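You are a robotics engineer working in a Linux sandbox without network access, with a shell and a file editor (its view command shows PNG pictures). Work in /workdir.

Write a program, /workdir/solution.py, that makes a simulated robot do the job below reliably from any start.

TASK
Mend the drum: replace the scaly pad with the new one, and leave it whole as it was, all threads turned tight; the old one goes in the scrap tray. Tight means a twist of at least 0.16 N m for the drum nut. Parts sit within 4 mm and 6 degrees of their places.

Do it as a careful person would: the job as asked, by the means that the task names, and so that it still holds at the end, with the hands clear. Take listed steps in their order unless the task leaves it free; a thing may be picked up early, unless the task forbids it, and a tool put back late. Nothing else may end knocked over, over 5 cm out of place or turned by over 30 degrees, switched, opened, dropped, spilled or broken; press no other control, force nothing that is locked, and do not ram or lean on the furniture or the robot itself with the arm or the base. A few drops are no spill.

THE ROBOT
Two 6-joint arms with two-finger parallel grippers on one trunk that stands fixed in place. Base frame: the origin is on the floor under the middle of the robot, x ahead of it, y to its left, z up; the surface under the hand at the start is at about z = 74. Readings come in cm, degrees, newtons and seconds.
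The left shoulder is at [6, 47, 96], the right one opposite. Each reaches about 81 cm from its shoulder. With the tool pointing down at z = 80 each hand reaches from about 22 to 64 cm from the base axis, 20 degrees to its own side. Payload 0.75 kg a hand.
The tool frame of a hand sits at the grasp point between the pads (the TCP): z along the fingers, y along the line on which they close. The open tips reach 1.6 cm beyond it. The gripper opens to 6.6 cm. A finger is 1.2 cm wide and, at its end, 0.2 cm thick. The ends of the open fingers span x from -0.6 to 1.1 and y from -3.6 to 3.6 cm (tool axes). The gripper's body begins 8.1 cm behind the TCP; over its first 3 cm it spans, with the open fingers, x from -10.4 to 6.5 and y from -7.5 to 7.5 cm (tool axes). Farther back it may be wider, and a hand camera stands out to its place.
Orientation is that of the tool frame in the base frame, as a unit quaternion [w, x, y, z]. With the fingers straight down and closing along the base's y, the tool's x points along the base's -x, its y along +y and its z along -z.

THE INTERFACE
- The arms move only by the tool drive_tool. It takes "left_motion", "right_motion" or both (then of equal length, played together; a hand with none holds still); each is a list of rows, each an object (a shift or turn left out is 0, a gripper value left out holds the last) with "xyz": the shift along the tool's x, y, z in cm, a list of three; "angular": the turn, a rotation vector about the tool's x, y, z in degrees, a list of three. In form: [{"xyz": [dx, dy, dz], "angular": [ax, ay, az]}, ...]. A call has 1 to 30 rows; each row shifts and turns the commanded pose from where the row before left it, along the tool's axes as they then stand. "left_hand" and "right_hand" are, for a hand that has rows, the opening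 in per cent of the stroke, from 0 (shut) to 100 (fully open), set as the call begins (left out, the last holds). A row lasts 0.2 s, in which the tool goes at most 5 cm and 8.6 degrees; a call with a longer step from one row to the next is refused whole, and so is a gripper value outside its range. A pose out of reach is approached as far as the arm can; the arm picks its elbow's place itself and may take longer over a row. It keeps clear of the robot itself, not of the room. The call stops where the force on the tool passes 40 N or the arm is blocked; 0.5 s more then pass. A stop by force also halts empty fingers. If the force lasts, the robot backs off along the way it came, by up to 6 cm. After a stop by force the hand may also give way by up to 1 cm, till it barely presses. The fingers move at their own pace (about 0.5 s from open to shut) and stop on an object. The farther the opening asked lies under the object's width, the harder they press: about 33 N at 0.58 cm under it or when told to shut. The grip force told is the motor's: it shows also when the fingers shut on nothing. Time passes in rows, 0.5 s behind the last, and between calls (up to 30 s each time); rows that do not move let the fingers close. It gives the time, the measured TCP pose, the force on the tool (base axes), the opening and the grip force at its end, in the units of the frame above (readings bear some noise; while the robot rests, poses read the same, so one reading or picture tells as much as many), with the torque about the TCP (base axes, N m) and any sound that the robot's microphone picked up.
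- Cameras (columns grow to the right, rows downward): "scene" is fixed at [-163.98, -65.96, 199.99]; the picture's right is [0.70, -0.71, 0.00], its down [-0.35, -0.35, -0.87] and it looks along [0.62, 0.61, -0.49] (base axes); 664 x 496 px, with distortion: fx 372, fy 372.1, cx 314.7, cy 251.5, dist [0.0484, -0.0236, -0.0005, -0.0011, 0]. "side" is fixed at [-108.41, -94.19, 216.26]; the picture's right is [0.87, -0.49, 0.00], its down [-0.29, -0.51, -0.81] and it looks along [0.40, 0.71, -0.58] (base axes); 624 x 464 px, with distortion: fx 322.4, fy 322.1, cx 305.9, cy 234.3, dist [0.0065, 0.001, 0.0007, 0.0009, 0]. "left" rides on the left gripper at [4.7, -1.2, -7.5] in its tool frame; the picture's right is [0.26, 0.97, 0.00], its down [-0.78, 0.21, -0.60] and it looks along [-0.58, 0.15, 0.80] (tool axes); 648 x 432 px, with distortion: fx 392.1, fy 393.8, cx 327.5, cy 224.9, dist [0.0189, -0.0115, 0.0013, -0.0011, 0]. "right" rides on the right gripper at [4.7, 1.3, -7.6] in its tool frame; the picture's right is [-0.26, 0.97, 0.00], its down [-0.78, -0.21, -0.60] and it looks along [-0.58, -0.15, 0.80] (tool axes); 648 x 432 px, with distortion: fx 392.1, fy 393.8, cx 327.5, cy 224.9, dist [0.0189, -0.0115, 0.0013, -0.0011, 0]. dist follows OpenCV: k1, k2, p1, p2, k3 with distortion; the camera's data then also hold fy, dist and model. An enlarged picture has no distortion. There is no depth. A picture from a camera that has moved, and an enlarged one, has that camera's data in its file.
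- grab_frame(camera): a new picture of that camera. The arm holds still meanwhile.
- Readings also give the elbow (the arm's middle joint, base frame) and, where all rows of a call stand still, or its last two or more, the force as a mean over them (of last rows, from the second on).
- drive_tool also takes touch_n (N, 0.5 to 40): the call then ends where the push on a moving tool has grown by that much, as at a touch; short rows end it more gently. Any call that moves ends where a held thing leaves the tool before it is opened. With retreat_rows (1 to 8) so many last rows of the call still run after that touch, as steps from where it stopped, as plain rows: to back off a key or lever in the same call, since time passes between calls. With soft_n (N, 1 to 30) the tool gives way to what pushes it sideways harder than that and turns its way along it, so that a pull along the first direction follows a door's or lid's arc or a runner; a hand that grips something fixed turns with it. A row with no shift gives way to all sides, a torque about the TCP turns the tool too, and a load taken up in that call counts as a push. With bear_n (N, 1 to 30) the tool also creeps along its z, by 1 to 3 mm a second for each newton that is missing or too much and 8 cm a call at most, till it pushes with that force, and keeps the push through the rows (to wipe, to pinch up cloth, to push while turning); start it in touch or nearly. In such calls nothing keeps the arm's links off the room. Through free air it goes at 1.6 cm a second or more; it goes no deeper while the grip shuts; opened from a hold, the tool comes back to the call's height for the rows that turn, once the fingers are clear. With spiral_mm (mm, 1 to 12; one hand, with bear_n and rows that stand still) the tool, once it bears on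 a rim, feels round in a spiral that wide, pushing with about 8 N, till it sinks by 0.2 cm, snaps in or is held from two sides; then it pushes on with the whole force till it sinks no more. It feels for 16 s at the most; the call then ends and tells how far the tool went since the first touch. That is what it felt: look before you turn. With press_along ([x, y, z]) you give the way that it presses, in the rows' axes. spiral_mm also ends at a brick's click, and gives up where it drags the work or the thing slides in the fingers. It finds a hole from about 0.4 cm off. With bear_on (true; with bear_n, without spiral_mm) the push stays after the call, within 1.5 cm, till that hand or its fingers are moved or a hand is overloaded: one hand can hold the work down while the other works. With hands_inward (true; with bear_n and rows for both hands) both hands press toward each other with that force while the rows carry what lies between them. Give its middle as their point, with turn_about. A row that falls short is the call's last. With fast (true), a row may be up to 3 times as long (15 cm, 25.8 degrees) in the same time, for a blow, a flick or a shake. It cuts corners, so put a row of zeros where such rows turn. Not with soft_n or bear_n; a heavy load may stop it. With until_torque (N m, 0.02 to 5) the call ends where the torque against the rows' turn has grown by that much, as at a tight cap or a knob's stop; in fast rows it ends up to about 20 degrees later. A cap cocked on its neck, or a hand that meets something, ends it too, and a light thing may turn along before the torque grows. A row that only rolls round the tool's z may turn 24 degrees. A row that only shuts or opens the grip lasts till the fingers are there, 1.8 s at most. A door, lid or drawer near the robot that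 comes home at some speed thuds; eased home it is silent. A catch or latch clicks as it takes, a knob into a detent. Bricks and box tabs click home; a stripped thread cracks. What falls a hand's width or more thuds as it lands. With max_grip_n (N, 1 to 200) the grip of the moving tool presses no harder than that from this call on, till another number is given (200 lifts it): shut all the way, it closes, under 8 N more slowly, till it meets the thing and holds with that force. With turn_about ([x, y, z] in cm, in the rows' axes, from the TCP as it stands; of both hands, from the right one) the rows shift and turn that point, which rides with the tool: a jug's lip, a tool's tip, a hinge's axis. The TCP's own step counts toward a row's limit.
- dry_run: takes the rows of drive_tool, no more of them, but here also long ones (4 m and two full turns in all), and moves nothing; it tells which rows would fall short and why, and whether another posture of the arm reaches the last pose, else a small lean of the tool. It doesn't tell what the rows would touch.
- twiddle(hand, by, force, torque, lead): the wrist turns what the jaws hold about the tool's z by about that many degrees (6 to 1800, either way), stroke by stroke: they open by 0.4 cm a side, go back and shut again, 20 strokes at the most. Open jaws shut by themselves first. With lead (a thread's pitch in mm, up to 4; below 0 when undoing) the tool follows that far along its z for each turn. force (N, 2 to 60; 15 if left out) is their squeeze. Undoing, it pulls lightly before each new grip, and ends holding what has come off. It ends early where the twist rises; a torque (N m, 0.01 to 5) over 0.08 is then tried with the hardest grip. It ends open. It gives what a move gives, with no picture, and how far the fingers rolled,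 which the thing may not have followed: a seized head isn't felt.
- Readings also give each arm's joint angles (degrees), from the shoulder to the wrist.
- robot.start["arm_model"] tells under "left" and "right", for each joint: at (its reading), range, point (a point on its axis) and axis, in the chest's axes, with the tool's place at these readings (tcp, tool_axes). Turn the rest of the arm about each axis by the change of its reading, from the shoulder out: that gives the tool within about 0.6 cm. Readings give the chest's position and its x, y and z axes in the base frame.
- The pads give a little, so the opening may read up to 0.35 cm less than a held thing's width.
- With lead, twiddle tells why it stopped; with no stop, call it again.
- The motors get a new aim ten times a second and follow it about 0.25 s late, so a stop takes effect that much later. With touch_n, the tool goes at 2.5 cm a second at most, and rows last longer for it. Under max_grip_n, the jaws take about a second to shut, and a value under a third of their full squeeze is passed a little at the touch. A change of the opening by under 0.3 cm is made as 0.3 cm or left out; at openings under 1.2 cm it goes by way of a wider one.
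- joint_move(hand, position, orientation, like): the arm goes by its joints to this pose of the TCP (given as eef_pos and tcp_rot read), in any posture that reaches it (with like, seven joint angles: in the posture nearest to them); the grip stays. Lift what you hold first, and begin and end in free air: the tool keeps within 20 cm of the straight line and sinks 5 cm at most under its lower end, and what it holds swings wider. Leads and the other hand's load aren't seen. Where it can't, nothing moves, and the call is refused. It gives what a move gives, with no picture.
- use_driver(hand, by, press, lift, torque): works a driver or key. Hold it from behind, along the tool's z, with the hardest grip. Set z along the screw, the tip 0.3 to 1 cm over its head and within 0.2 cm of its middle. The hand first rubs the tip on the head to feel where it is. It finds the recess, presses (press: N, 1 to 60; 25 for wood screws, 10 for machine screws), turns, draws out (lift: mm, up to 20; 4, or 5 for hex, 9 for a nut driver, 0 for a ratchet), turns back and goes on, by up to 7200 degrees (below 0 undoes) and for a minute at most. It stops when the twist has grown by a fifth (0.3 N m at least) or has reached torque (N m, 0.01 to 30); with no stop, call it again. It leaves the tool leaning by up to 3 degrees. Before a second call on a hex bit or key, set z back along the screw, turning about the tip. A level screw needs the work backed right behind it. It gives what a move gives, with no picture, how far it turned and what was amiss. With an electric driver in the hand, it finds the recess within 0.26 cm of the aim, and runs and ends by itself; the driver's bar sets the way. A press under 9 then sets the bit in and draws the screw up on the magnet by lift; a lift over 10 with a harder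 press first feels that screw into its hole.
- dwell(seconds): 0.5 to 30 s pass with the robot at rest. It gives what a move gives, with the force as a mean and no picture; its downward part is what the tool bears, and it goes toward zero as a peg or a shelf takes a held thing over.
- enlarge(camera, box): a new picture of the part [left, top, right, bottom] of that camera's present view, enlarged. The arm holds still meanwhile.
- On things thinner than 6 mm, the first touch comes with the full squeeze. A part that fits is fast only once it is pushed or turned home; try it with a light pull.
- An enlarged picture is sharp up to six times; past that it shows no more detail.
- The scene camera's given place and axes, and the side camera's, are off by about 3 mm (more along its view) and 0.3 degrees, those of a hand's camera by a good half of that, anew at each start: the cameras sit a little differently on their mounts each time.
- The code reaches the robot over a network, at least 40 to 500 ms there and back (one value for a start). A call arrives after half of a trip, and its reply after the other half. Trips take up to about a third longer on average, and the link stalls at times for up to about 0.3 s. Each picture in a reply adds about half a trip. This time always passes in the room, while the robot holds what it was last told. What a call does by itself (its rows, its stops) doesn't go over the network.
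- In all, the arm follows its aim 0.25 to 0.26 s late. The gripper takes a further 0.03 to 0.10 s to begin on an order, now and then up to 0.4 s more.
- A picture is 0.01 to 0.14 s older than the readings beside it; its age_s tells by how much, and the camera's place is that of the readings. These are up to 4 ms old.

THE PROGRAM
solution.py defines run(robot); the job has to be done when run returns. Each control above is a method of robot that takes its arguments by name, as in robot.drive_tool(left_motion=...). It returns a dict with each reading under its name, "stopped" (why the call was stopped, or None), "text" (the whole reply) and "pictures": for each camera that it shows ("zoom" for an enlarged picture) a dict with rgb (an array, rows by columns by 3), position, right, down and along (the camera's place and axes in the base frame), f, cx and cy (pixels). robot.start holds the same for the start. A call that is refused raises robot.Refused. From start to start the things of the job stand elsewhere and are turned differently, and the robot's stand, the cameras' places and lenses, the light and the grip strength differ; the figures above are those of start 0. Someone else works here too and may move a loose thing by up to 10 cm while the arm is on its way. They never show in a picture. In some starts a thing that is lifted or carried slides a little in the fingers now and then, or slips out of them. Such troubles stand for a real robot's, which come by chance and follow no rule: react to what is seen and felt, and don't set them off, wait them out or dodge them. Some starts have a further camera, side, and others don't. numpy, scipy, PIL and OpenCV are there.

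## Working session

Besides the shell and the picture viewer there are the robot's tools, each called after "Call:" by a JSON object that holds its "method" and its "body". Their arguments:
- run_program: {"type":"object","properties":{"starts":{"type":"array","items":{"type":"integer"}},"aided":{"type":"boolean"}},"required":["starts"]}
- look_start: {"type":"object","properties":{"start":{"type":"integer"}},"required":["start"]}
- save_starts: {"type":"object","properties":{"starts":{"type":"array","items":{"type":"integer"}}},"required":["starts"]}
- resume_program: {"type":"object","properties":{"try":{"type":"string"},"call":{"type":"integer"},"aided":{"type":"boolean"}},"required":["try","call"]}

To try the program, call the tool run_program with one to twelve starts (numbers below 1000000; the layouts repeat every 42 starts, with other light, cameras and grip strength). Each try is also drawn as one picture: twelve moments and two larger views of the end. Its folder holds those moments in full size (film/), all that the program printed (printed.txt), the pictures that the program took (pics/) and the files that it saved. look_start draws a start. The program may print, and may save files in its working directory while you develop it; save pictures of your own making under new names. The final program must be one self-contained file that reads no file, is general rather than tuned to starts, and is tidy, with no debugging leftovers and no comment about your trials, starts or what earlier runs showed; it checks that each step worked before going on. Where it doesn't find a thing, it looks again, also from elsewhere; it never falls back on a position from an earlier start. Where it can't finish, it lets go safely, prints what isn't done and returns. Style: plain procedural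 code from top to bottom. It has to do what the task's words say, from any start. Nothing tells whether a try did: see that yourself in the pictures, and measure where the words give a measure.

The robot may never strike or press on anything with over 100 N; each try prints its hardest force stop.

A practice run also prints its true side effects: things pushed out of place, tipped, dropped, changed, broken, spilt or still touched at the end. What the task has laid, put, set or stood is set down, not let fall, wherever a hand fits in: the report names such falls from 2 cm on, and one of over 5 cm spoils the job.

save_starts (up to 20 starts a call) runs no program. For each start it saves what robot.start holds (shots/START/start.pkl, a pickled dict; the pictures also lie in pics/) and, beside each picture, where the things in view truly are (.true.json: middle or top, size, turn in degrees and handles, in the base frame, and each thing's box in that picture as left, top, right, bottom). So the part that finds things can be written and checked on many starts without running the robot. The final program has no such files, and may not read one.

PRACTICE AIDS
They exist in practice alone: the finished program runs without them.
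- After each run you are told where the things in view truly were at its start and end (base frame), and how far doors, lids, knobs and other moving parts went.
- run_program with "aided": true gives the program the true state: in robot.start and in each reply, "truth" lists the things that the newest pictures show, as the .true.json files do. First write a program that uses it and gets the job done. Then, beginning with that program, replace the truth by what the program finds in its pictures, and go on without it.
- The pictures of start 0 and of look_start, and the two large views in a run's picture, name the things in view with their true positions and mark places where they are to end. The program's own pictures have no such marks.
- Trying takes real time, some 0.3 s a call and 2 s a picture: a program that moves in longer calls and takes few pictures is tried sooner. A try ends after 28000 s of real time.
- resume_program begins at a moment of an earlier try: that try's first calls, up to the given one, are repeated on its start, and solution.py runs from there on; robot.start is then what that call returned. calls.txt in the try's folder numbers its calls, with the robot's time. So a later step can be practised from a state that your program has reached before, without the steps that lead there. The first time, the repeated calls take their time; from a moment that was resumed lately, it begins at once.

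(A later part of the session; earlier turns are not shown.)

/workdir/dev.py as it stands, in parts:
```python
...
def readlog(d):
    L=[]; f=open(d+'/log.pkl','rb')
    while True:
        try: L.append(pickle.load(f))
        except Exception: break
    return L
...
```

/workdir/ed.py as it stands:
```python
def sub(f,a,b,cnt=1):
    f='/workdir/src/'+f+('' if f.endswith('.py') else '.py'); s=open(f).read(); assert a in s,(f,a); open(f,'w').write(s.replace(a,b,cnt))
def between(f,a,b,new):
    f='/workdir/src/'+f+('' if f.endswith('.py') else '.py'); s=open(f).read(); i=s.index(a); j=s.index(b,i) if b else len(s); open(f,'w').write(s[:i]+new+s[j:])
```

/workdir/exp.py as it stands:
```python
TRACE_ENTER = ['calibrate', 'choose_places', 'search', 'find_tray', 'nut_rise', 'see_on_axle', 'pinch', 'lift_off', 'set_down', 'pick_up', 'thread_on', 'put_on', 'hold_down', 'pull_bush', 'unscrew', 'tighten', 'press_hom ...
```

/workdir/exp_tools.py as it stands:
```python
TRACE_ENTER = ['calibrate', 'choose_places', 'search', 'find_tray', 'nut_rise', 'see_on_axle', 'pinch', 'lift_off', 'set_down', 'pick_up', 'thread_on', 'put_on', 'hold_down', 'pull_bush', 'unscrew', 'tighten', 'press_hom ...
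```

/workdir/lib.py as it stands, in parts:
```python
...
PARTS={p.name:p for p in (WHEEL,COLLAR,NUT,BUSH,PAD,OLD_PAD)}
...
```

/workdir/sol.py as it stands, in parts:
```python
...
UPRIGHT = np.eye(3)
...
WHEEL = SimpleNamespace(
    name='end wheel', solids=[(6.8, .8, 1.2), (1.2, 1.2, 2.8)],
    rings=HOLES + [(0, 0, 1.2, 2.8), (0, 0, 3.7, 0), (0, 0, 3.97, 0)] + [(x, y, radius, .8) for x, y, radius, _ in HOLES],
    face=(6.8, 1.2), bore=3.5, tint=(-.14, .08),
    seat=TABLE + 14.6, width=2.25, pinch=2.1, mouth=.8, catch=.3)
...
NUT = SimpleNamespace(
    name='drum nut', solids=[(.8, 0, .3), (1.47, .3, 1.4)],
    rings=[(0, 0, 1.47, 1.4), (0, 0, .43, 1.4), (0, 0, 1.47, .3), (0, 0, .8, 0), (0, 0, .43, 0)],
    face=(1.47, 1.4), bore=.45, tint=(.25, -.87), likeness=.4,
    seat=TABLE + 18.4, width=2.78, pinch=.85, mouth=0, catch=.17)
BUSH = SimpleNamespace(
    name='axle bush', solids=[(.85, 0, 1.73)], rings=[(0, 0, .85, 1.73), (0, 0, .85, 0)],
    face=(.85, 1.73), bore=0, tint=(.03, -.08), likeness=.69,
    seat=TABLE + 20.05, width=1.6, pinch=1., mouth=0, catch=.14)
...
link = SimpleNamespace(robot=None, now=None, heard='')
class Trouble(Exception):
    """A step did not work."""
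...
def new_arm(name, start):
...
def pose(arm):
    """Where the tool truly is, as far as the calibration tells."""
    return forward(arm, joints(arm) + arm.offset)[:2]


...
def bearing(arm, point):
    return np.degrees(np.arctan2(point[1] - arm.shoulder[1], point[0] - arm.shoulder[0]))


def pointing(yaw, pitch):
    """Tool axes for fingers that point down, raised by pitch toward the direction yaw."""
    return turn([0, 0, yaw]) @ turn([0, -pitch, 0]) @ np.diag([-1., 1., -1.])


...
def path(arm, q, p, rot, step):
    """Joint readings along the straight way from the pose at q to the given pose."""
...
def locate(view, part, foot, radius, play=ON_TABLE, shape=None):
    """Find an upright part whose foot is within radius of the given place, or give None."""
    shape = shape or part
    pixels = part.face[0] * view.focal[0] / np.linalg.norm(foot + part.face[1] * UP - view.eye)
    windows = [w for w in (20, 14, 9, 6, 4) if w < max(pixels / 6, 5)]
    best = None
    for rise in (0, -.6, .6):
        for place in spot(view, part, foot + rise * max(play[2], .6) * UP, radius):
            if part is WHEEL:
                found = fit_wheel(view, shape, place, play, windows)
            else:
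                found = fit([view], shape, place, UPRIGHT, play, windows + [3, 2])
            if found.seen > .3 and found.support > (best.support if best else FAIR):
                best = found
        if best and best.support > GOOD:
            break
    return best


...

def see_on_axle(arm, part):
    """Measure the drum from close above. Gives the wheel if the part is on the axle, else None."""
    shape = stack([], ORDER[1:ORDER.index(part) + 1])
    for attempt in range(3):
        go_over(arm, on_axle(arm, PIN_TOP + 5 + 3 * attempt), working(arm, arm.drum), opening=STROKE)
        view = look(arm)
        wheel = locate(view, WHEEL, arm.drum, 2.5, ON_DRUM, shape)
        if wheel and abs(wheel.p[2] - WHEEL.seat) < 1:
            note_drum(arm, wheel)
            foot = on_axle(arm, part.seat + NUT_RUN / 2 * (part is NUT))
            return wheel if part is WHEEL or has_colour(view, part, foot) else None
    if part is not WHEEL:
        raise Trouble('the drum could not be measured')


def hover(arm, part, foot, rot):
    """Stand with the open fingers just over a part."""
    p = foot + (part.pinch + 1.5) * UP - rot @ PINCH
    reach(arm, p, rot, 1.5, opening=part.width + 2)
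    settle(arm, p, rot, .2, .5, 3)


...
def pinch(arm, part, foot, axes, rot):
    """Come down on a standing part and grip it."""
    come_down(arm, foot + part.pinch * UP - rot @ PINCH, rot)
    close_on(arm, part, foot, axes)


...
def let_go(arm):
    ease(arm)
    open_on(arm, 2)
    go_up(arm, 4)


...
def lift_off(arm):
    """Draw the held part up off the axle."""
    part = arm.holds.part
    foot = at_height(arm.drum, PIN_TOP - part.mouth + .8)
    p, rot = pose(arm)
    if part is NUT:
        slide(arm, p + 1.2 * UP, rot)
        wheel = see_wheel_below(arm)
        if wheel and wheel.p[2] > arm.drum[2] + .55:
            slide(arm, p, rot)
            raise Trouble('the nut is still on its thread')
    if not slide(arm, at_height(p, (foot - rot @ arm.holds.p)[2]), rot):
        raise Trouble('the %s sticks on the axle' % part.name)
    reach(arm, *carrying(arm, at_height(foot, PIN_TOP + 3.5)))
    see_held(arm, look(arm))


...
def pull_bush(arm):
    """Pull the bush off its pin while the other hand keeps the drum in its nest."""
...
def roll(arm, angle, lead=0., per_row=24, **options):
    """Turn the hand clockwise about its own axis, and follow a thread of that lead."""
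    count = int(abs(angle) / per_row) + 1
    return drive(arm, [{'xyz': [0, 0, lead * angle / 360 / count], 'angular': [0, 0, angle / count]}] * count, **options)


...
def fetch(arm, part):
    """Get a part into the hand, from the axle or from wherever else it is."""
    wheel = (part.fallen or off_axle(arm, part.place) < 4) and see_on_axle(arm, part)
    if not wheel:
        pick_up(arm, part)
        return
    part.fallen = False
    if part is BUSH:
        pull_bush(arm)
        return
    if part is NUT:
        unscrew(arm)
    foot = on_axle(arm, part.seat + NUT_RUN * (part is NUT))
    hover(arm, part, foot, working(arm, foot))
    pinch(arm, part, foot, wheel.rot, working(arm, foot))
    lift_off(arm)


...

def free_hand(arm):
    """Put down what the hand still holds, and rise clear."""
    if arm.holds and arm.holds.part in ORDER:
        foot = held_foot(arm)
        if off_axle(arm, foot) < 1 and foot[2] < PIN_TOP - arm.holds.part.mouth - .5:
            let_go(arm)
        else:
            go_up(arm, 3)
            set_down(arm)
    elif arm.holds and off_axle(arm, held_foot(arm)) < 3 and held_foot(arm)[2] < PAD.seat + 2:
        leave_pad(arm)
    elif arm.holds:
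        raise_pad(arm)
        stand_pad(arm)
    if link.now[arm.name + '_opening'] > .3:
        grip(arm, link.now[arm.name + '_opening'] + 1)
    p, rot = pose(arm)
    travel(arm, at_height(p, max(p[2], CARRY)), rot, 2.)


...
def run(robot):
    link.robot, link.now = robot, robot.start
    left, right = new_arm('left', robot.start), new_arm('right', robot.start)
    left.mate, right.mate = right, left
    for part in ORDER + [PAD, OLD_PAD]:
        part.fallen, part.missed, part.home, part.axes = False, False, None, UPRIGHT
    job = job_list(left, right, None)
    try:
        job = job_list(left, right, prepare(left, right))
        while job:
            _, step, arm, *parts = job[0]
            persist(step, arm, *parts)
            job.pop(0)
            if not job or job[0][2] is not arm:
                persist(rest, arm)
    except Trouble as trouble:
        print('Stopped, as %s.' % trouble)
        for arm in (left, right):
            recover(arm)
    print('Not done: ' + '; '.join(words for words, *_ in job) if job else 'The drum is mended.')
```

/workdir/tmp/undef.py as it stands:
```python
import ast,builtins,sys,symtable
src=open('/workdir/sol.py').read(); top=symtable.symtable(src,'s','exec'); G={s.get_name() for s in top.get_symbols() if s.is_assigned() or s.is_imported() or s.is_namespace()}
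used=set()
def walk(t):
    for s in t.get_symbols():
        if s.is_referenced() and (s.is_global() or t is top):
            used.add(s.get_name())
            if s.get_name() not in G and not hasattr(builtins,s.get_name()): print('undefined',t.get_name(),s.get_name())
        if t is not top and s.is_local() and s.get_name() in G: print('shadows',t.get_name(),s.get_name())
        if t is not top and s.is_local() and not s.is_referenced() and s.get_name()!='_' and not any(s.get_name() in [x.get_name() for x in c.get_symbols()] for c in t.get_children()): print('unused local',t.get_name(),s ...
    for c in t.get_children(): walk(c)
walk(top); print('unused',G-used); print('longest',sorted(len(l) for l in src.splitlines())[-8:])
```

Call:
{"method": "run_program", "body": {"starts": [196,197,198,199,200,201,202,203,204,205,206,207], "aided": true}}

```text
start 196: the program ran to its end; ended at 1052 s after 747 calls; force stops 0; side effects: none; picture: runs/078_start196/film.png
truly, at the start (base frame, cm): new pad middle [36.1, 30.4, 81.2], turned 113.0 degrees; end wheel middle [36.5, -1.0, 90.0], turned -90.0 degrees; thrust collar middle [36.5, -1.0, 91.9], turned -90.0 degrees; drum nut middle [36.5, -1.0, 93.1], turned -90.0 degrees; scaly pad middle [36.5, -1.0, 83.4], turned -90.0 degrees; scrap top [36.0, -27.5, 75.6], turned -90.0 degrees; drum cage middle [36.5, -1.0, 85.5], turned -90.0 degrees; scrap tray middle [36.0, -27.5, 76.9], turned -90.0 degrees; drum kit board middle [32.0, -1.0, 75.5], turned -90.0 degrees; drum leaflet middle [65.3, -23.5, 87.3], turned -84.0 degrees
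truly, at the end (base frame, cm): new pad middle [36.5, -1.1, 83.4], turned 112.0 degrees; end wheel middle [36.6, -1.0, 90.0], turned -92.0 degrees; drum nut middle [36.5, -1.0, 93.1], turned -90.0 degrees; scaly pad middle [36.2, -27.8, 81.6], turned -90.0 degrees; scrap top [36.0, -27.5, 75.6], turned -90.0 degrees; scrap tray middle [36.0, -27.5, 76.9], turned -90.0 degrees; drum leaflet middle [65.3, -23.5, 87.3], turned -84.0 degrees
Mishap: the drum nut slipped out of the fingers
The drum is mended.
calls 747 clock 1051.5 cpu 19

start 197: the program ran to its end; ended at 1197 s after 801 calls; force stops 0; side effects: none; picture: runs/078_start197/film.png
truly, at the start (base frame, cm): new pad middle [45.7, 36.6, 81.2], turned 144.0 degrees; end wheel middle [41.5, 4.0, 90.0], turned -90.0 degrees; scaly pad middle [41.5, 4.0, 83.4], turned -90.0 degrees; scrap top [41.0, -22.5, 75.6], turned -90.0 degrees; drum cage middle [41.5, 4.0, 85.5], turned -90.0 degrees; drum kit board middle [37.0, 4.0, 75.5], turned -90.0 degrees; scrap tray middle [41.0, -22.5, 76.9], turned -90.0 degrees
truly, at the end (base frame, cm): new pad middle [41.6, 3.7, 83.4], turned 146.0 degrees; end wheel middle [41.6, 3.8, 90.0], turned -83.0 degrees; thrust collar middle [41.6, 3.8, 91.9], turned -80.0 degrees; drum nut middle [41.6, 3.9, 93.1], turned -174.0 degrees; axle bush middle [41.6, 3.9, 95.0], turned -90.0 degrees; scaly pad middle [41.3, -22.5, 81.6], turned -91.0 degrees; scrap top [41.1, -22.7, 75.6], turned -90.0 degrees; scrap tray middle [41.1, -22.7, 76.9], turned -90.0 degrees; drum cage middle [41.6, 3.9, 85.5], turned -91.0 degrees
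Mishap: the drum nut slipped out of the fingers
The drum is mended.
calls 801 clock 1197.4 cpu 23

start 198: the program ran to its end; ended at 970 s after 702 calls; force stops 0; side effects: none; picture: runs/078_start198/film.png
truly, at the start (base frame, cm): new pad middle [40.6, 21.8, 81.2], turned 179.0 degrees; end wheel middle [41.5, 4.0, 90.0], turned -90.0 degrees; scaly pad middle [41.5, 4.0, 83.4], turned -90.0 degrees; scrap top [41.0, -22.5, 75.6], turned -90.0 degrees; drum cage middle [41.5, 4.0, 85.5], turned -90.0 degrees; drum kit board middle [37.0, 4.0, 75.5], turned -90.0 degrees; scrap tray middle [41.0, -22.5, 76.9], turned -90.0 degrees
truly, at the end (base frame, cm): new pad middle [41.5, 3.9, 83.4], turned -179.0 degrees; end wheel middle [41.5, 4.0, 90.0], turned -79.0 degrees; drum nut middle [41.5, 4.0, 93.1], turned -180.0 degrees; axle bush middle [41.5, 4.0, 95.0], turned -91.0 degrees; scaly pad middle [41.4, -22.4, 81.6], turned -89.0 degrees; scrap top [41.0, -22.5, 75.6], turned -90.0 degrees; scrap tray middle [41.0, -22.5, 76.9], turned -90.0 degrees; drum leaflet middle [69.8, -27.0, 87.3], turned -90.0 degrees; drum cage middle [41.5, 4.0, 85.5], turned -93.0 degrees
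The drum is mended.
calls 702 clock 970.0 cpu 18

start 199: the program ran to its end; ended at 987 s after 764 calls; force stops 0; side effects: none; picture: runs/078_start199/film.png
truly, at the start (base frame, cm): new pad middle [38.8, 37.6, 81.2], turned -143.0 degrees; end wheel middle [36.5, 9.0, 90.0], turned -90.0 degrees; thrust collar middle [36.5, 9.0, 91.9], turned -90.0 degrees; drum nut middle [36.5, 9.0, 93.1], turned -90.0 degrees; scaly pad middle [36.5, 9.0, 83.4], turned -90.0 degrees; scrap top [36.0, -17.5, 75.6], turned -90.0 degrees; drum cage middle [36.5, 9.0, 85.5], turned -90.0 degrees; scrap tray middle [36.0, -17.5, 76.9], turned -90.0 degrees; drum kit board middle [32.0, 9.0, 75.5], turned -90.0 degrees
truly, at the end (base frame, cm): new pad middle [36.4, 8.9, 83.4], turned -147.0 degrees; end wheel middle [36.5, 8.9, 90.0], turned -84.0 degrees; thrust collar middle [36.4, 9.0, 91.9], turned -66.0 degrees; drum nut middle [36.5, 9.0, 93.1], turned 20.0 degrees; axle bush middle [36.5, 9.0, 95.0], turned -95.0 degrees; scaly pad middle [36.2, -18.1, 81.6], turned -87.0 degrees; scrap top [36.0, -17.5, 75.6], turned -90.0 degrees; scrap tray middle [36.0, -17.5, 76.9], turned -90.0 degrees; drum cage middle [36.5, 9.0, 85.5], turned -92.0 degrees; drum kit board middle [32.0, 9.0, 75.5], turned -90.0 degrees
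Mishap: the thrust collar slipped out of the fingers
The drum is mended.
calls 764 clock 987.3 cpu 21

start 200: the program ran to its end; ended at 966 s after 684 calls; force stops 0; side effects: none; picture: runs/078_start200/film.png
truly, at the start (base frame, cm): new pad middle [41.6, 12.2, 81.2], turned 79.0 degrees; end wheel middle [36.5, -6.0, 90.0], turned -90.0 degrees; thrust collar middle [36.5, -6.0, 91.9], turned -90.0 degrees; drum nut middle [36.5, -6.0, 93.1], turned -90.0 degrees; scaly pad middle [36.5, -6.0, 83.4], turned -90.0 degrees; scrap top [36.0, -32.5, 75.6], turned -90.0 degrees; drum cage middle [36.5, -6.0, 85.5], turned -90.0 degrees; scrap tray middle [36.0, -32.5, 76.9], turned -90.0 degrees; drum kit board middle [32.0, -6.0, 75.5], turned -90.0 degrees; drum leaflet middle [66.1, -31.6, 87.3], turned -80.0 degrees
truly, at the end (base frame, cm): new pad middle [36.4, -6.0, 83.4], turned 79.0 degrees; end wheel middle [36.5, -5.9, 90.0], turned -93.0 degrees; scaly pad middle [35.5, -34.5, 81.6], turned -73.0 degrees; scrap top [36.0, -32.5, 75.6], turned -90.0 degrees; scrap tray middle [36.0, -32.5, 76.9], turned -90.0 degrees; drum leaflet middle [66.1, -31.6, 87.3], turned -80.0 degrees; drum cage middle [36.5, -6.0, 85.5], turned -92.0 degrees
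The drum is mended.
calls 684 clock 965.7 cpu 18

start 201: the program ran to its end; ended at 982 s after 778 calls; force stops 0; side effects: none; picture: runs/078_start201/film.png
truly, at the start (base frame, cm): new pad middle [36.3, 15.1, 81.2], turned 105.0 degrees; end wheel middle [36.5, -6.0, 90.0], turned -90.0 degrees; thrust collar middle [36.5, -6.0, 91.9], turned -90.0 degrees; drum nut middle [36.5, -6.0, 93.1], turned -90.0 degrees; axle bush middle [36.5, -6.0, 95.0], turned -90.0 degrees; scaly pad middle [36.5, -6.0, 83.4], turned -90.0 degrees; scrap top [36.0, -32.5, 75.6], turned -90.0 degrees; drum cage middle [36.5, -6.0, 85.5], turned -90.0 degrees; drum kit board middle [32.0, -6.0, 75.5], turned -90.0 degrees; scrap tray middle [36.0, -32.5, 76.9], turned -90.0 degrees
truly, at the end (base frame, cm): new pad middle [36.5, -6.1, 83.4], turned 105.0 degrees; end wheel middle [36.5, -6.0, 90.0], turned -101.0 degrees; axle bush middle [36.5, -6.0, 95.0], turned -89.0 degrees; scaly pad middle [36.1, -33.5, 81.6], turned -89.0 degrees; scrap top [36.0, -32.5, 75.6], turned -90.0 degrees; scrap tray middle [36.0, -32.5, 76.9], turned -90.0 degrees; drum leaflet middle [66.4, -29.9, 87.3], turned -80.0 degrees; drum cage middle [36.5, -6.0, 85.5], turned -92.0 degrees
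Mishap: the thrust collar slipped out of the fingers
The drum is mended.
calls 778 clock 981.8 cpu 19

start 202: the program ran to its end; ended at 1087 s after 727 calls; force stops 0; side effects: none; picture: runs/078_start202/film.png
truly, at the start (base frame, cm): new pad middle [43.8, 23.7, 81.2], turned 56.0 degrees; end wheel middle [36.5, -1.0, 90.0], turned -90.0 degrees; scaly pad middle [36.5, -1.0, 83.4], turned -90.0 degrees; scrap top [36.0, -27.5, 75.6], turned -90.0 degrees; drum cage middle [36.5, -1.0, 85.5], turned -90.0 degrees; drum kit board middle [32.0, -1.0, 75.5], turned -90.0 degrees; scrap tray middle [36.0, -27.5, 76.9], turned -90.0 degrees
truly, at the end (base frame, cm): new pad middle [36.4, -1.0, 83.4], turned 50.0 degrees; end wheel middle [36.5, -1.0, 90.0], turned -96.0 degrees; drum nut middle [36.5, -1.0, 93.1], turned 104.0 degrees; scaly pad middle [36.0, -27.2, 81.6], turned -92.0 degrees; scrap top [36.0, -27.5, 75.6], turned -90.0 degrees; scrap tray middle [36.0, -27.5, 76.9], turned -90.0 degrees; drum leaflet middle [64.2, -31.5, 87.3], turned -98.0 degrees
Mishap: the drum nut slipped out of the fingers
The drum is mended.
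calls 727 clock 1086.4 cpu 21

start 203: the program ran to its end; ended at 917 s after 699 calls; force stops 0; side effects: none; picture: runs/078_start203/film.png
truly, at the start (base frame, cm): new pad middle [33.9, 37.5, 81.2], turned 37.0 degrees; end wheel middle [36.5, 9.0, 90.0], turned -90.0 degrees; thrust collar middle [36.5, 9.0, 91.9], turned -90.0 degrees; drum nut middle [36.5, 9.0, 93.1], turned -90.0 degrees; axle bush middle [36.5, 9.0, 95.0], turned -90.0 degrees; scaly pad middle [36.5, 9.0, 83.4], turned -90.0 degrees; scrap top [36.0, -17.5, 75.6], turned -90.0 degrees; drum cage middle [36.5, 9.0, 85.5], turned -90.0 degrees; scrap tray middle [36.0, -17.5, 76.9], turned -90.0 degrees; drum kit board middle [32.0, 9.0, 75.5], turned -90.0 degrees
truly, at the end (base frame, cm): new pad middle [36.4, 8.9, 83.4], turned 32.0 degrees; end wheel middle [36.4, 9.0, 90.0], turned -88.0 degrees; drum nut middle [36.5, 9.0, 93.1], turned 33.0 degrees; axle bush middle [36.5, 9.0, 95.0], turned -91.0 degrees; scaly pad middle [36.0, -17.6, 81.6], turned -88.0 degrees; scrap top [36.0, -17.5, 75.6], turned -90.0 degrees; scrap tray middle [36.0, -17.5, 76.9], turned -90.0 degrees; drum cage middle [36.5, 9.0, 85.5], turned -92.0 degrees; drum kit board middle [32.0, 9.0, 75.5], turned -90.0 degrees
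The drum is mended.
calls 699 clock 917.3 cpu 20

start 204: the program ran to its end; ended at 995 s after 701 calls; force stops 0; side effects: none; picture: runs/078_start204/film.png
truly, at the start (base frame, cm): new pad middle [37.0, 29.6, 81.2], turned 82.0 degrees; end wheel middle [36.5, -1.0, 90.0], turned -90.0 degrees; thrust collar middle [36.5, -1.0, 91.9], turned -90.0 degrees; drum nut middle [36.5, -1.0, 93.1], turned -90.0 degrees; axle bush middle [36.5, -1.0, 95.0], turned -90.0 degrees; scaly pad middle [36.5, -1.0, 83.4], turned -90.0 degrees; scrap top [36.0, -27.5, 75.6], turned -90.0 degrees; drum cage middle [36.5, -1.0, 85.5], turned -90.0 degrees; drum kit board middle [32.0, -1.0, 75.5], turned -90.0 degrees; scrap tray middle [36.0, -27.5, 76.9], turned -90.0 degrees
truly, at the end (base frame, cm): new pad middle [36.4, -1.1, 83.4], turned 82.0 degrees; end wheel middle [36.6, -1.0, 90.0], turned -101.0 degrees; drum nut middle [36.5, -1.0, 93.1], turned -4.0 degrees; axle bush middle [36.5, -1.0, 95.0], turned -65.0 degrees; scaly pad middle [36.2, -27.3, 81.6], turned -93.0 degrees; scrap top [36.0, -27.5, 75.6], turned -90.0 degrees; scrap tray middle [36.0, -27.5, 76.9], turned -90.0 degrees; drum leaflet middle [67.4, -27.2, 87.3], turned -105.0 degrees
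The drum is mended.
calls 701 clock 995.4 cpu 18

start 205: the program ran to its end; ended at 1030 s after 745 calls; force stops 0; side effects: none; picture: runs/078_start205/film.png
truly, at the start (base frame, cm): new pad middle [51.4, 28.7, 81.2], turned -165.0 degrees; end wheel middle [41.5, 4.0, 90.0], turned -90.0 degrees; drum nut middle [41.5, 4.0, 93.1], turned -90.0 degrees; axle bush middle [41.5, 4.0, 95.0], turned -90.0 degrees; scaly pad middle [41.5, 4.0, 83.4], turned -90.0 degrees; scrap top [41.0, -22.5, 75.6], turned -90.0 degrees; drum cage middle [41.5, 4.0, 85.5], turned -90.0 degrees; scrap tray middle [41.0, -22.5, 76.9], turned -90.0 degrees; drum kit board middle [37.0, 4.0, 75.5], turned -90.0 degrees
truly, at the end (base frame, cm): new pad middle [41.5, 3.9, 83.4], turned -168.0 degrees; end wheel middle [41.5, 4.0, 90.0], turned -87.0 degrees; thrust collar middle [41.5, 4.0, 91.9], turned -87.0 degrees; drum nut middle [41.5, 4.0, 93.1], turned -116.0 degrees; axle bush middle [41.5, 4.0, 95.0], turned -89.0 degrees; scaly pad middle [41.5, -22.5, 81.6], turned -96.0 degrees; scrap top [41.0, -22.5, 75.6], turned -90.0 degrees; scrap tray middle [41.0, -22.5, 76.9], turned -90.0 degrees
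Mishap: the drum nut slipped out of the fingers
Mishap: the scaly pad came loose in the fingers
Mishap: the scaly pad slipped out of the fingers
Mishap: the scaly pad slipped out of the fingers
The drum is mended.
calls 745 clock 1030.0 cpu 25

start 206: the program ran to its end; ended at 1104 s after 656 calls; force stops 0; side effects: none; picture: runs/078_start206/film.png
truly, at the start (base frame, cm): new pad middle [36.5, 14.0, 81.2], turned -132.0 degrees; end wheel middle [36.5, -6.0, 90.0], turned -90.0 degrees; thrust collar middle [36.5, -6.0, 91.9], turned -90.0 degrees; drum nut middle [36.5, -6.0, 93.1], turned -90.0 degrees; axle bush middle [36.5, -6.0, 95.0], turned -90.0 degrees; scaly pad middle [36.5, -6.0, 83.4], turned -90.0 degrees; scrap top [36.0, -32.5, 75.6], turned -90.0 degrees; drum cage middle [36.5, -6.0, 85.5], turned -90.0 degrees; drum kit board middle [32.0, -6.0, 75.5], turned -90.0 degrees; scrap tray middle [36.0, -32.5, 76.9], turned -90.0 degrees
truly, at the end (base frame, cm): new pad middle [36.5, -6.1, 83.4], turned -135.0 degrees; end wheel middle [36.5, -6.0, 90.0], turned -90.0 degrees; scaly pad middle [35.6, -32.2, 81.6], turned -85.0 degrees; scrap top [36.0, -32.5, 75.6], turned -90.0 degrees; scrap tray middle [36.0, -32.5, 76.9], turned -90.0 degrees; drum leaflet middle [68.3, -33.5, 87.3], turned -104.0 degrees; drum cage middle [36.5, -6.0, 85.5], turned -92.0 degrees
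The drum is mended.
calls 656 clock 1103.6 cpu 18

start 207: the program ran to its end; ended at 941 s after 740 calls; force stops 0; side effects: none; picture: runs/078_start207/film.png
truly, at the start (base frame, cm): new pad middle [37.9, 23.4, 81.2], turned 66.0 degrees; end wheel middle [36.5, 4.0, 90.0], turned -90.0 degrees; thrust collar middle [36.5, 4.0, 91.9], turned -90.0 degrees; drum nut middle [36.5, 4.0, 93.1], turned -90.0 degrees; axle bush middle [36.5, 4.0, 95.0], turned -90.0 degrees; scaly pad middle [36.5, 4.0, 83.4], turned -90.0 degrees; scrap top [36.0, -22.5, 75.6], turned -90.0 degrees; drum cage middle [36.5, 4.0, 85.5], turned -90.0 degrees; drum kit board middle [32.0, 4.0, 75.5], turned -90.0 degrees; scrap tray middle [36.0, -22.5, 76.9], turned -90.0 degrees
truly, at the end (base frame, cm): new pad middle [36.5, 3.9, 83.4], turned 67.0 degrees; end wheel middle [36.5, 4.0, 90.0], turned -87.0 degrees; thrust collar middle [36.5, 4.0, 91.9], turned -75.0 degrees; drum nut middle [36.5, 4.0, 93.1], turned -170.0 degrees; axle bush middle [36.5, 4.0, 95.0], turned -100.0 degrees; scaly pad middle [36.8, -22.9, 81.6], turned -89.0 degrees; scrap top [36.0, -22.5, 75.6], turned -90.0 degrees; drum leaflet middle [59.3, -30.4, 87.3], turned -90.0 degrees; scrap tray middle [36.0, -22.5, 76.9], turned -90.0 degrees; drum cage middle [36.5, 4.0, 85.5], turned -92.0 degrees
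Mishap: the thrust collar slipped out of the fingers
The drum is mended.
calls 740 clock 941.2 cpu 21
```

```bash
cd /workdir; grep -H "see_hanging  ->" runs/078_*/notes.txt | cut -c1-120; python3 tmp/padtilt.py 078 | cut -c1-150; for s in 205; do grep -nE "scrap_pad|!!| x |locate_pad|grip \[" runs/078_start$s/notes.txt | sed -n '/> scrap_pad/,$p' | head -30 | cut -c1-170; done
```

```text
runs/078_start196/notes.txt: 369  557.3   see_hanging  -> [0.14,0.88] (2) 
runs/078_start197/notes.txt: 392  626.9   see_hanging  -> [0.25,3.75] (2) 
runs/078_start198/notes.txt: 322  480.4   see_hanging  -> [0.05,0.89] (2) 
runs/078_start199/notes.txt: 346  487.9   see_hanging  -> [-0.03,0.32] (2) 
runs/078_start200/notes.txt: 306  466.8   see_hanging  -> [0.25,0.42] (2) 
runs/078_start201/notes.txt: 353  481.3   see_hanging  -> [0.12,1.78] (2) 
runs/078_start202/notes.txt: 345  549.6   see_hanging  -> [0.04,0.10] (2) 
runs/078_start203/notes.txt: 327  466.2   see_hanging  -> [0.48,0.92] (2) 
runs/078_start204/notes.txt: 321  490.1   see_hanging  -> [0.20,0.39] (2) 
runs/078_start205/notes.txt: 373  555.7   see_hanging  -> [0.09,0.93] (2) 
runs/078_start206/notes.txt: 317  563.9   see_hanging  -> [0.12,0.79] (2) 
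runs/078_start207/notes.txt: 362  494.2   see_hanging  -> [0.06,0.88] (2) 
12
078_start201 347 8.0 1.77 [(1, 5.0, 1.54), (7, 6.7, 1.43), (7, 6.1, 1.31), (2, 8.0, 1.22)] cage 3
078_start197 386 6.7 1.62 [(9, 7.4, 1.52), (3, 8.1, 1.18), (4, 6.9, 1.15), (3, 6.6, 1.14)] cage 2
078_start203 321 5.9 1.63 [(1, 6.6, 1.38), (1, 6.0, 1.22), (2, 5.8, 1.2), (1, 5.5, 1.2)] cage 1
078_start205 367 7.4 1.64 [(1, 5.2, 1.43), (1, 8.2, 1.25), (2, 6.2, 1.17), (1, 6.7, 1.17)] cage 1
078_start198 316 6.5 1.73 [(1, 9.0, 1.53), (0, 7.1, 1.33), (1, 6.1, 1.29), (1, 6.2, 1.29)] cage 1
078_start199 340 6.0 1.61 [(1, 6.7, 1.35), (1, 6.4, 1.21), (1, 6.3, 1.2), (1, 6.1, 1.2)] cage 1
078_start202 339 7.1 1.68 [(0, 7.2, 1.39), (0, 7.1, 1.25), (1, 6.0, 1.25), (0, 6.2, 1.25)] cage 0
078_start204 315 9.1 1.77 [(1, 8.9, 1.51), (0, 7.1, 1.3), (1, 5.5, 1.27), (1, 5.3, 1.27)] cage 2
078_start196 363 6.1 1.62 [(1, 6.1, 1.34), (1, 6.2, 1.18), (0, 9.1, 1.04), (1, 9.2, 1.01)] cage 2
078_start200 300 5.1 1.82 [(0, 6.0, 1.57), (1, 6.7, 1.32), (0, 5.3, 1.26), (0, 8.6, 1.2)] cage 1
078_start206 311 6.6 1.65 [(1, 6.5, 1.38), (1, 5.4, 1.2), (0, 8.1, 1.05), (1, 7.4, 1.05)] cage 1
078_start207 356 9.3 1.78 [(1, 5.7, 1.55), (1, 7.5, 1.32), (0, 6.0, 1.29), (1, 5.3, 1.29)] cage 2
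[5.1  5.91 6.65 8.99 9.3 ]
354: 276  410.9 > scrap_pad [right]
357: 278  413.5   locate_pad [_,scaly pad] -> <[41.44  3.78 77.4 ] t[ 0.1 -0.1] seen 1.00 sup 0.88> (0) scaly pad [41.5, 4.0, 83.4] t0
368: 289  429.9   grip [right,0,10] -> 1.87 (1) 9.00
374: 291  431.2     !! ['stopped in row 3 (right hand): the held thing left the tool; the commanded pose is now the measured one']
375: 291  432.6    x travel Trouble('the scaly pad came loose in the fingers')
376: 291  432.6   x slide Trouble('the scaly pad came loose in the fingers')
377: 291  432.6  x raise_pad Trouble('the scaly pad came loose in the fingers')
378: 291  432.6 x scrap_pad Trouble('the scaly pad came loose in the fingers')
382: 292  433.8    x travel Trouble('the scaly pad slipped out of the fingers')
383: 292  433.8   x slide Trouble('the scaly pad slipped out of the fingers')
384: 292  433.8  x raise_pad Trouble('the scaly pad slipped out of the fingers')
385: 292  433.8 x free_hand Trouble('the scaly pad slipped out of the fingers')
389: 293  435.5 > scrap_pad [right]
392: 295  437.3   locate_pad [_,scaly pad] -> <[41.43  3.98 77.49] t[-0.1 -0.3] seen 1.00 sup 0.91> (0) scaly pad [41.4, 4.0, 83.4] t0
394: 297  442.5   locate_pad [_,scaly pad] -> <[41.3   3.73 77.45] t[0.1 0. ] seen 1.00 sup 0.89> (0) scaly pad [41.4, 4.0, 83.4] t0
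405: 306  457.7   grip [right,0,10] -> 1.87 (1) 9.80
417: 312  463.7     !! ['stopped in row 2 (right hand): the held thing left the tool; the commanded pose is now the measured one']
418: 312  465.3    x travel Trouble('the scaly pad slipped out of the fingers')
419: 312  465.3   x slide Trouble('the scaly pad slipped out of the fingers')
420: 312  465.3  x raise_pad Trouble('the scaly pad slipped out of the fingers')
421: 312  465.3 x scrap_pad Trouble('the scaly pad slipped out of the fingers')
423: 313  466.7  grip [right,1.31] -> 1.30 (1) 0.10
426: 314  468.0 > scrap_pad [right]
429: 316  469.9   locate_pad [_,scaly pad] -> <[41.64  4.02 77.44] t[-0.1 -0.3] seen 1.00 sup 0.91> (0) scaly pad [41.5, 4.1, 83.4] t0
431: 318  471.2   locate_pad [_,scaly pad] -> <[41.47  4.04 77.49] t[ 0.1 -0.3] seen 1.00 sup 0.90> (0) scaly pad [41.5, 4.1, 83.4] t0
442: 326  484.4   grip [right,0,10] -> 1.82 (1) 8.60
472: 350  520.7   grip [right,3.30] -> 3.33 (1) 0.00
479: 355  526.8   locate_pad [_,scaly pad] -> <[ 41.53 -22.58  75.64] t[ 0.  -0.4] seen 1.00 sup 0.92> (0) scaly pad [41.5, -22.5, 81.6] t0
484: 357  528.4 scrap_pad  -> None (43) 
489: 360  531.3   locate_pad [_,new pad] -> <[51.55 28.48 75.13] t[-0.1  0. ] seen 1.00 sup 0.99> (0) new pad [51.4, 28.7, 81.2] t0
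```

```bash
cd /workdir; cat runs/07[148]_*/notes.txt | grep -o "heard[^]]*" | cut -c1-90 | sed 's/[0-9.]\+/N/g' | sort | uniq -c | sort -rn | head; cat > tmp/wyaw.py <<'E'
import sys; sys.path.insert(0,'.')
from lib import *
from multiprocessing import Pool
def one(d):
    L=readlog(d); T={}; out=[]; key=None; first=True
    for n,name,k,r in L:
        w=(r.get('where') or [])
        for t in r.get('truth') or []: T[t['name']]=t
        ph='/'.join([x for x in w if x in('park','put_back','tighten','pinch','lift_off','set_down','pick_up','put_on','let_go','unscrew','pull_bush')][-1:])
        if 'end wheel' in T:
            y=T['end wheel']['turn'] if 'turn' in T['end wheel'] else T['end wheel'].get('yaw')
            if out and out[-1][0]==ph: out[-1][1]=y
            elif not out or abs(out[-1][1]-y)>1.5: out.append([ph,y])
    return d[5:],' '.join('%s:%d'%tuple(o) for o in out),{k:(v.get('tilt')) for k,v in T.items() if k in PARTS}
ds=sorted(sum([glob.glob('runs/'+a+'*') for a in sys.argv[1:]],[]))
print([t for t in readlog(ds[0])[0][3]['truth'] if t['name']=='end wheel'])
with Pool(6) as P:
    for r in P.map(one,ds): print(r[0],r[1],list(r[2].values()))
E
python3 tmp/wyaw.py 078 074
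```

```text
     36 heard: pop'
     34 heard: snap'
      5 heard: thud', 'stopped in row N (left hand): the held thing left the tool; the commanded p
      1 heard: thud', 'stopped in row N (right hand): the held thing left the tool; the commanded 
[{'name': 'end wheel', 'centre': [41.5, 4.0, 90.0], 'size': [13.3, 13.3, 2.8], 'yaw': -90.0, 'tilt': 0, 'foot_top_z': [88.6, 91.4]}]
074_start180 :-90 unscrew:-88 set_down:-28 put_on:-86 tighten:-87 [0, 0, 0, 0, 0, 0]
074_start185 :-90 unscrew:-89 set_down:-155 put_on:-89 tighten:-92 [0, 0, 0, 0, 0, 0]
074_start186 :-90 unscrew:-87 set_down:-24 put_on:-86 tighten:-89 [0, 0, 0, 0, 0, 0]
074_start187 :-90 unscrew:-88 set_down:-28 [18, 0, 0, 0, 0, 0]
074_start188 :-90 unscrew:-88 set_down:-152 put_on:-90 tighten:-92 [0, 0, 0, 0, 0, 0]
074_start189 :-90 unscrew:-87 set_down:-20 put_on:-80 tighten:-82 [0, 0, 0, 0, 0, 0]
074_start190 :-90 unscrew:-88 set_down:-166 put_on:-90 tighten:-92 [0, 0, 0, 0, 0, 0]
074_start191 :-90 lift_off:-88 unscrew:-87 set_down:-24 put_on:-82 tighten:-85 [0, 0, 0, 0, 0, 0]
074_start192 :-90 unscrew:-88 set_down:-25 put_on:-86 tighten:-86 [0, 0, 0, 0, 0, 0]
074_start193 :-90 unscrew:-88 set_down:-159 put_on:-98 tighten:-101 [0, 0, 0, 0, 0, 0]
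074_start194 :-90 unscrew:-88 set_down:-26 put_on:-83 tighten:-86 [0, 0, 0, 0, 0, 0]
074_start195 :-90 unscrew:-87 set_down:-22 put_on:-81 tighten:-83 [0, 0, 0, 0, 0, 0]
078_start196 :-90 pull_bush:-92 unscrew:-89 set_down:-158 put_on:-91 tighten:-92 [0, 0, 0, 0, 0, 0]
078_start197 :-90 unscrew:-87 set_down:-19 put_on:-83 tighten:-83 [0, 0, 0, 0, 0, 0]
078_start198 :-90 unscrew:-88 set_down:-19 put_on:-76 tighten:-79 [0, 0, 0, 0, 0, 0]
078_start199 :-90 unscrew:-87 set_down:-14 put_on:-82 tighten:-84 [0, 0, 0, 0, 0, 0]
078_start200 :-90 set_down:-159 put_on:-92 tighten:-94 [0, 0, 0, 0, 0, 0]
078_start201 :-90 unscrew:-88 lift_off:-91 set_down:-164 put_on:-98 tighten:-102 [0, 0, 0, 0, 0, 0]
078_start202 :-91 unscrew:-90 set_down:-154 put_on:-93 tighten:-96 [0, 0, 0, 0, 0, 0]
078_start203 :-90 unscrew:-87 set_down:-13 put_on:-86 tighten:-89 [0, 0, 0, 0, 0, 0]
078_start204 :-90 unscrew:-88 set_down:-160 put_on:-98 tighten:-101 [0, 0, 0, 0, 0, 0]
078_start205 :-90 unscrew:-88 set_down:-27 put_on:-85 tighten:-88 [0, 0, 0, 0, 0, 0]
078_start206 :-90 unscrew:-88 set_down:-159 put_on:-89 tighten:-91 [0, 0, 0, 0, 0, 0]
078_start207 :-90 unscrew:-87 set_down:-17 put_on:-85 tighten:-87 [0, 0, 0, 0, 0, 0]
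```

```bash
cd /workdir; cat > tmp/wyaw2.py <<'E'
import sys; sys.path.insert(0,'.')
from lib import *
d='runs/'+sys.argv[1]; h=sys.argv[2]; L=readlog(d); A={x:new_arm(x,L[0][3]) for x in ('left','right')}; T={}; prev=None; held=None
for n,name,k,r in L:
    for x,a in (r.get('arms') or {}).items():
        A[x].offset=a['offset']
        if x==h: held=a['holds']
    for t in r.get('truth') or []: T[t['name']]=t
    if 'left_eef_pos' in r: link.now=r
    p,rot=pose(A[h]); W=T['end wheel']
    if np.linalg.norm(p-W['centre'])<3.5 and r['where'] and 'tighten' not in r['where']:
        yaw=np.degrees(np.arctan2(rot[1,1],rot[0,1]))-90; m=''
        if name=='grab_frame' and held and held['part']=='end wheel': R=rot@held['rot']; m='model %.0f'%(np.degrees(np.arctan2(R[1,0],R[0,0]))%60)
        s=(round(W['yaw']-yaw),r['where'][-2:])
        if s!=prev or m: print(n,r['where'][-2:],'tool %.0f wheel %.0f (%.0f) rel %.0f'%(yaw,W['yaw'],W['yaw']%60,W['yaw']-yaw),link.now[h+'_opening'],m)
        prev=s
E
python3 tmp/wyaw2.py 078_start198 left | head -70
```

```text
233 ['hover', 'settle'] tool -50 wheel -88 (32) rel -38 4.28 
234 ['pinch', 'settle'] tool -50 wheel -88 (32) rel -38 4.28 
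237 ['pinch', 'grip'] tool -50 wheel -88 (32) rel -38 2.28 
238 ['slide', 'travel'] tool -50 wheel -88 (32) rel -38 2.28 
243 ['lift_off', 'travel'] tool -50 wheel -88 (32) rel -38 2.28 
244 ['park', 'lift_off'] tool -50 wheel -88 (32) rel -38 2.28 model 32
245 ['set_down', 'travel'] tool 13 wheel -20 (40) rel -33 2.24 
246 ['set_down', 'travel'] tool 13 wheel -21 (39) rel -34 2.24 
247 ['park', 'set_down'] tool 13 wheel -21 (39) rel -34 2.24 model 35
248 ['set_down', 'travel'] tool 13 wheel -20 (40) rel -33 2.24 
249 ['set_down', 'dive'] tool 13 wheel -20 (40) rel -33 2.24 
253 ['set_down', 'dive'] tool 13 wheel -19 (41) rel -32 2.24 
255 ['let_go', 'ease'] tool 13 wheel -19 (41) rel -32 2.24 
257 ['let_go', 'grip'] tool 13 wheel -19 (41) rel -32 4.25 
367 ['hover', 'settle'] tool 13 wheel -19 (41) rel -32 4.28 
368 ['put_back', 'pick_up'] tool 13 wheel -19 (41) rel -32 4.28 
369 ['pinch', 'settle'] tool 13 wheel -19 (41) rel -32 4.28 
372 ['pinch', 'grip'] tool 13 wheel -19 (41) rel -32 2.24 
373 ['pick_up', 'travel'] tool 13 wheel -19 (41) rel -32 2.24 
374 ['put_back', 'pick_up'] tool 13 wheel -19 (41) rel -32 2.24 model 42
375 ['thread_on', 'travel'] tool 13 wheel -19 (41) rel -32 2.24 
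377 ['put_on', 'thread_on'] tool -50 wheel -82 (38) rel -32 2.24 model 39
378 ['thread_on', 'travel'] tool -50 wheel -82 (38) rel -32 2.24 
379 ['thread_on', 'settle'] tool -50 wheel -82 (38) rel -32 2.24 
387 ['thread_on', 'dive'] tool -50 wheel -82 (38) rel -32 2.24 
388 ['thread_on', 'dive'] tool -50 wheel -81 (39) rel -31 2.24 
397 ['put_on', 'settle'] tool -50 wheel -81 (39) rel -31 2.24 
399 ['slide', 'travel'] tool -50 wheel -81 (39) rel -31 2.24 
402 ['slide', 'settle'] tool -50 wheel -81 (39) rel -31 2.24 
403 ['slide', 'settle'] tool -50 wheel -79 (41) rel -29 2.21 
404 ['slide', 'travel'] tool -50 wheel -78 (42) rel -28 2.21 
405 ['put_on', 'dive'] tool -50 wheel -78 (42) rel -28 2.21 
407 ['put_on', 'dive'] tool -50 wheel -77 (43) rel -27 2.21 
408 ['put_on', 'dive'] tool -49 wheel -77 (43) rel -28 2.21 
409 ['put_on', 'dive'] tool -50 wheel -76 (44) rel -26 2.18 
410 ['let_go', 'ease'] tool -50 wheel -76 (44) rel -26 2.18 
411 ['let_go', 'grip'] tool -49 wheel -76 (44) rel -27 4.28 
445 ['put_on', 'dive'] tool -50 wheel -76 (44) rel -26 2.01 
448 ['let_go', 'ease'] tool -50 wheel -76 (44) rel -26 2.01 
```

```bash
cd /workdir; cat > tmp/e79.py <<'E'
from ed import *
sub('f_parts', '''def see_on_axle(arm, part):''', '''def spin(found):
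    """How far a measured part is turned about the vertical."""
    return np.degrees(np.arctan2(found.rot[1, 0], found.rot[0, 0]))


def see_on_axle(arm, part):''')
sub('j_job', '''    part.fallen = False
    if part is BUSH:
        pull_bush(arm)
''', '''    part.fallen = False
    if part.spin is None:
        part.spin = spin(wheel)
    if part is BUSH:
        pull_bush(arm)
''')
sub('j_job', '''def free_hand(arm):''', '''def turn_wheel(arm):
    """Turn the seated wheel till its six holes are where they were."""
    for _ in range(3):
        wheel = see_on_axle(arm, WHEEL)
        if not wheel:
            raise Trouble('the end wheel is not on the axle')
        angle = 0 if WHEEL.spin is None else (spin(wheel) - WHEEL.spin + 30) % 60 - 30
        if abs(angle) < 3:
            return
        rot = pointing(bearing(arm, arm.drum), 0)
        hover(arm, WHEEL, arm.drum, rot)
        pinch(arm, WHEEL, arm.drum, wheel.rot, rot)
        roll(arm, angle, per_row=8)
        let_go(arm)


def free_hand(arm):''')
sub('j_job', '''        if part is NUT:
            job.append(''', '''        if part is WHEEL:
            job.append(('turn the end wheel as it was', turn_wheel, worker))
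        if part is NUT:
            job.append(''')
sub('j_job', '''part.fallen, part.missed, part.home, part.axes = False, False, None, UPRIGHT''', '''part.fallen, part.missed, part.home, part.spin, part.axes = False, False, None, None, UPRIGHT''')
E
python3 - <<'E'
exec(open('tmp/e79.py').read())
E
sed -i "s/'see_hanging'\]/'see_hanging', 'turn_wheel']/" exp.py; sed -i "s/'see_hanging', /'see_hanging', 'turn_wheel', /" exp_tools.py; sed -i "s/%s.axes = UPRIGHT\\\\n'%(v,v,pl,v,v,v)/%s.axes = UPRIGHT; %s.spin = None\\\\n'%(v,v,pl,v,v,v,v)/" mkexp.py; grep -n spin mkexp.py; ./mk.sh; python3 tmp/undef.py | grep undefined; awk 'length>130' sol.py
```

```text
15:    s+='    %s.place = %s.home = np.array(%r, float); %s.fallen = %s.missed = False; %s.axes = UPRIGHT; %s.spin = None\n'%(v,v,pl,v,v,v,v)
```

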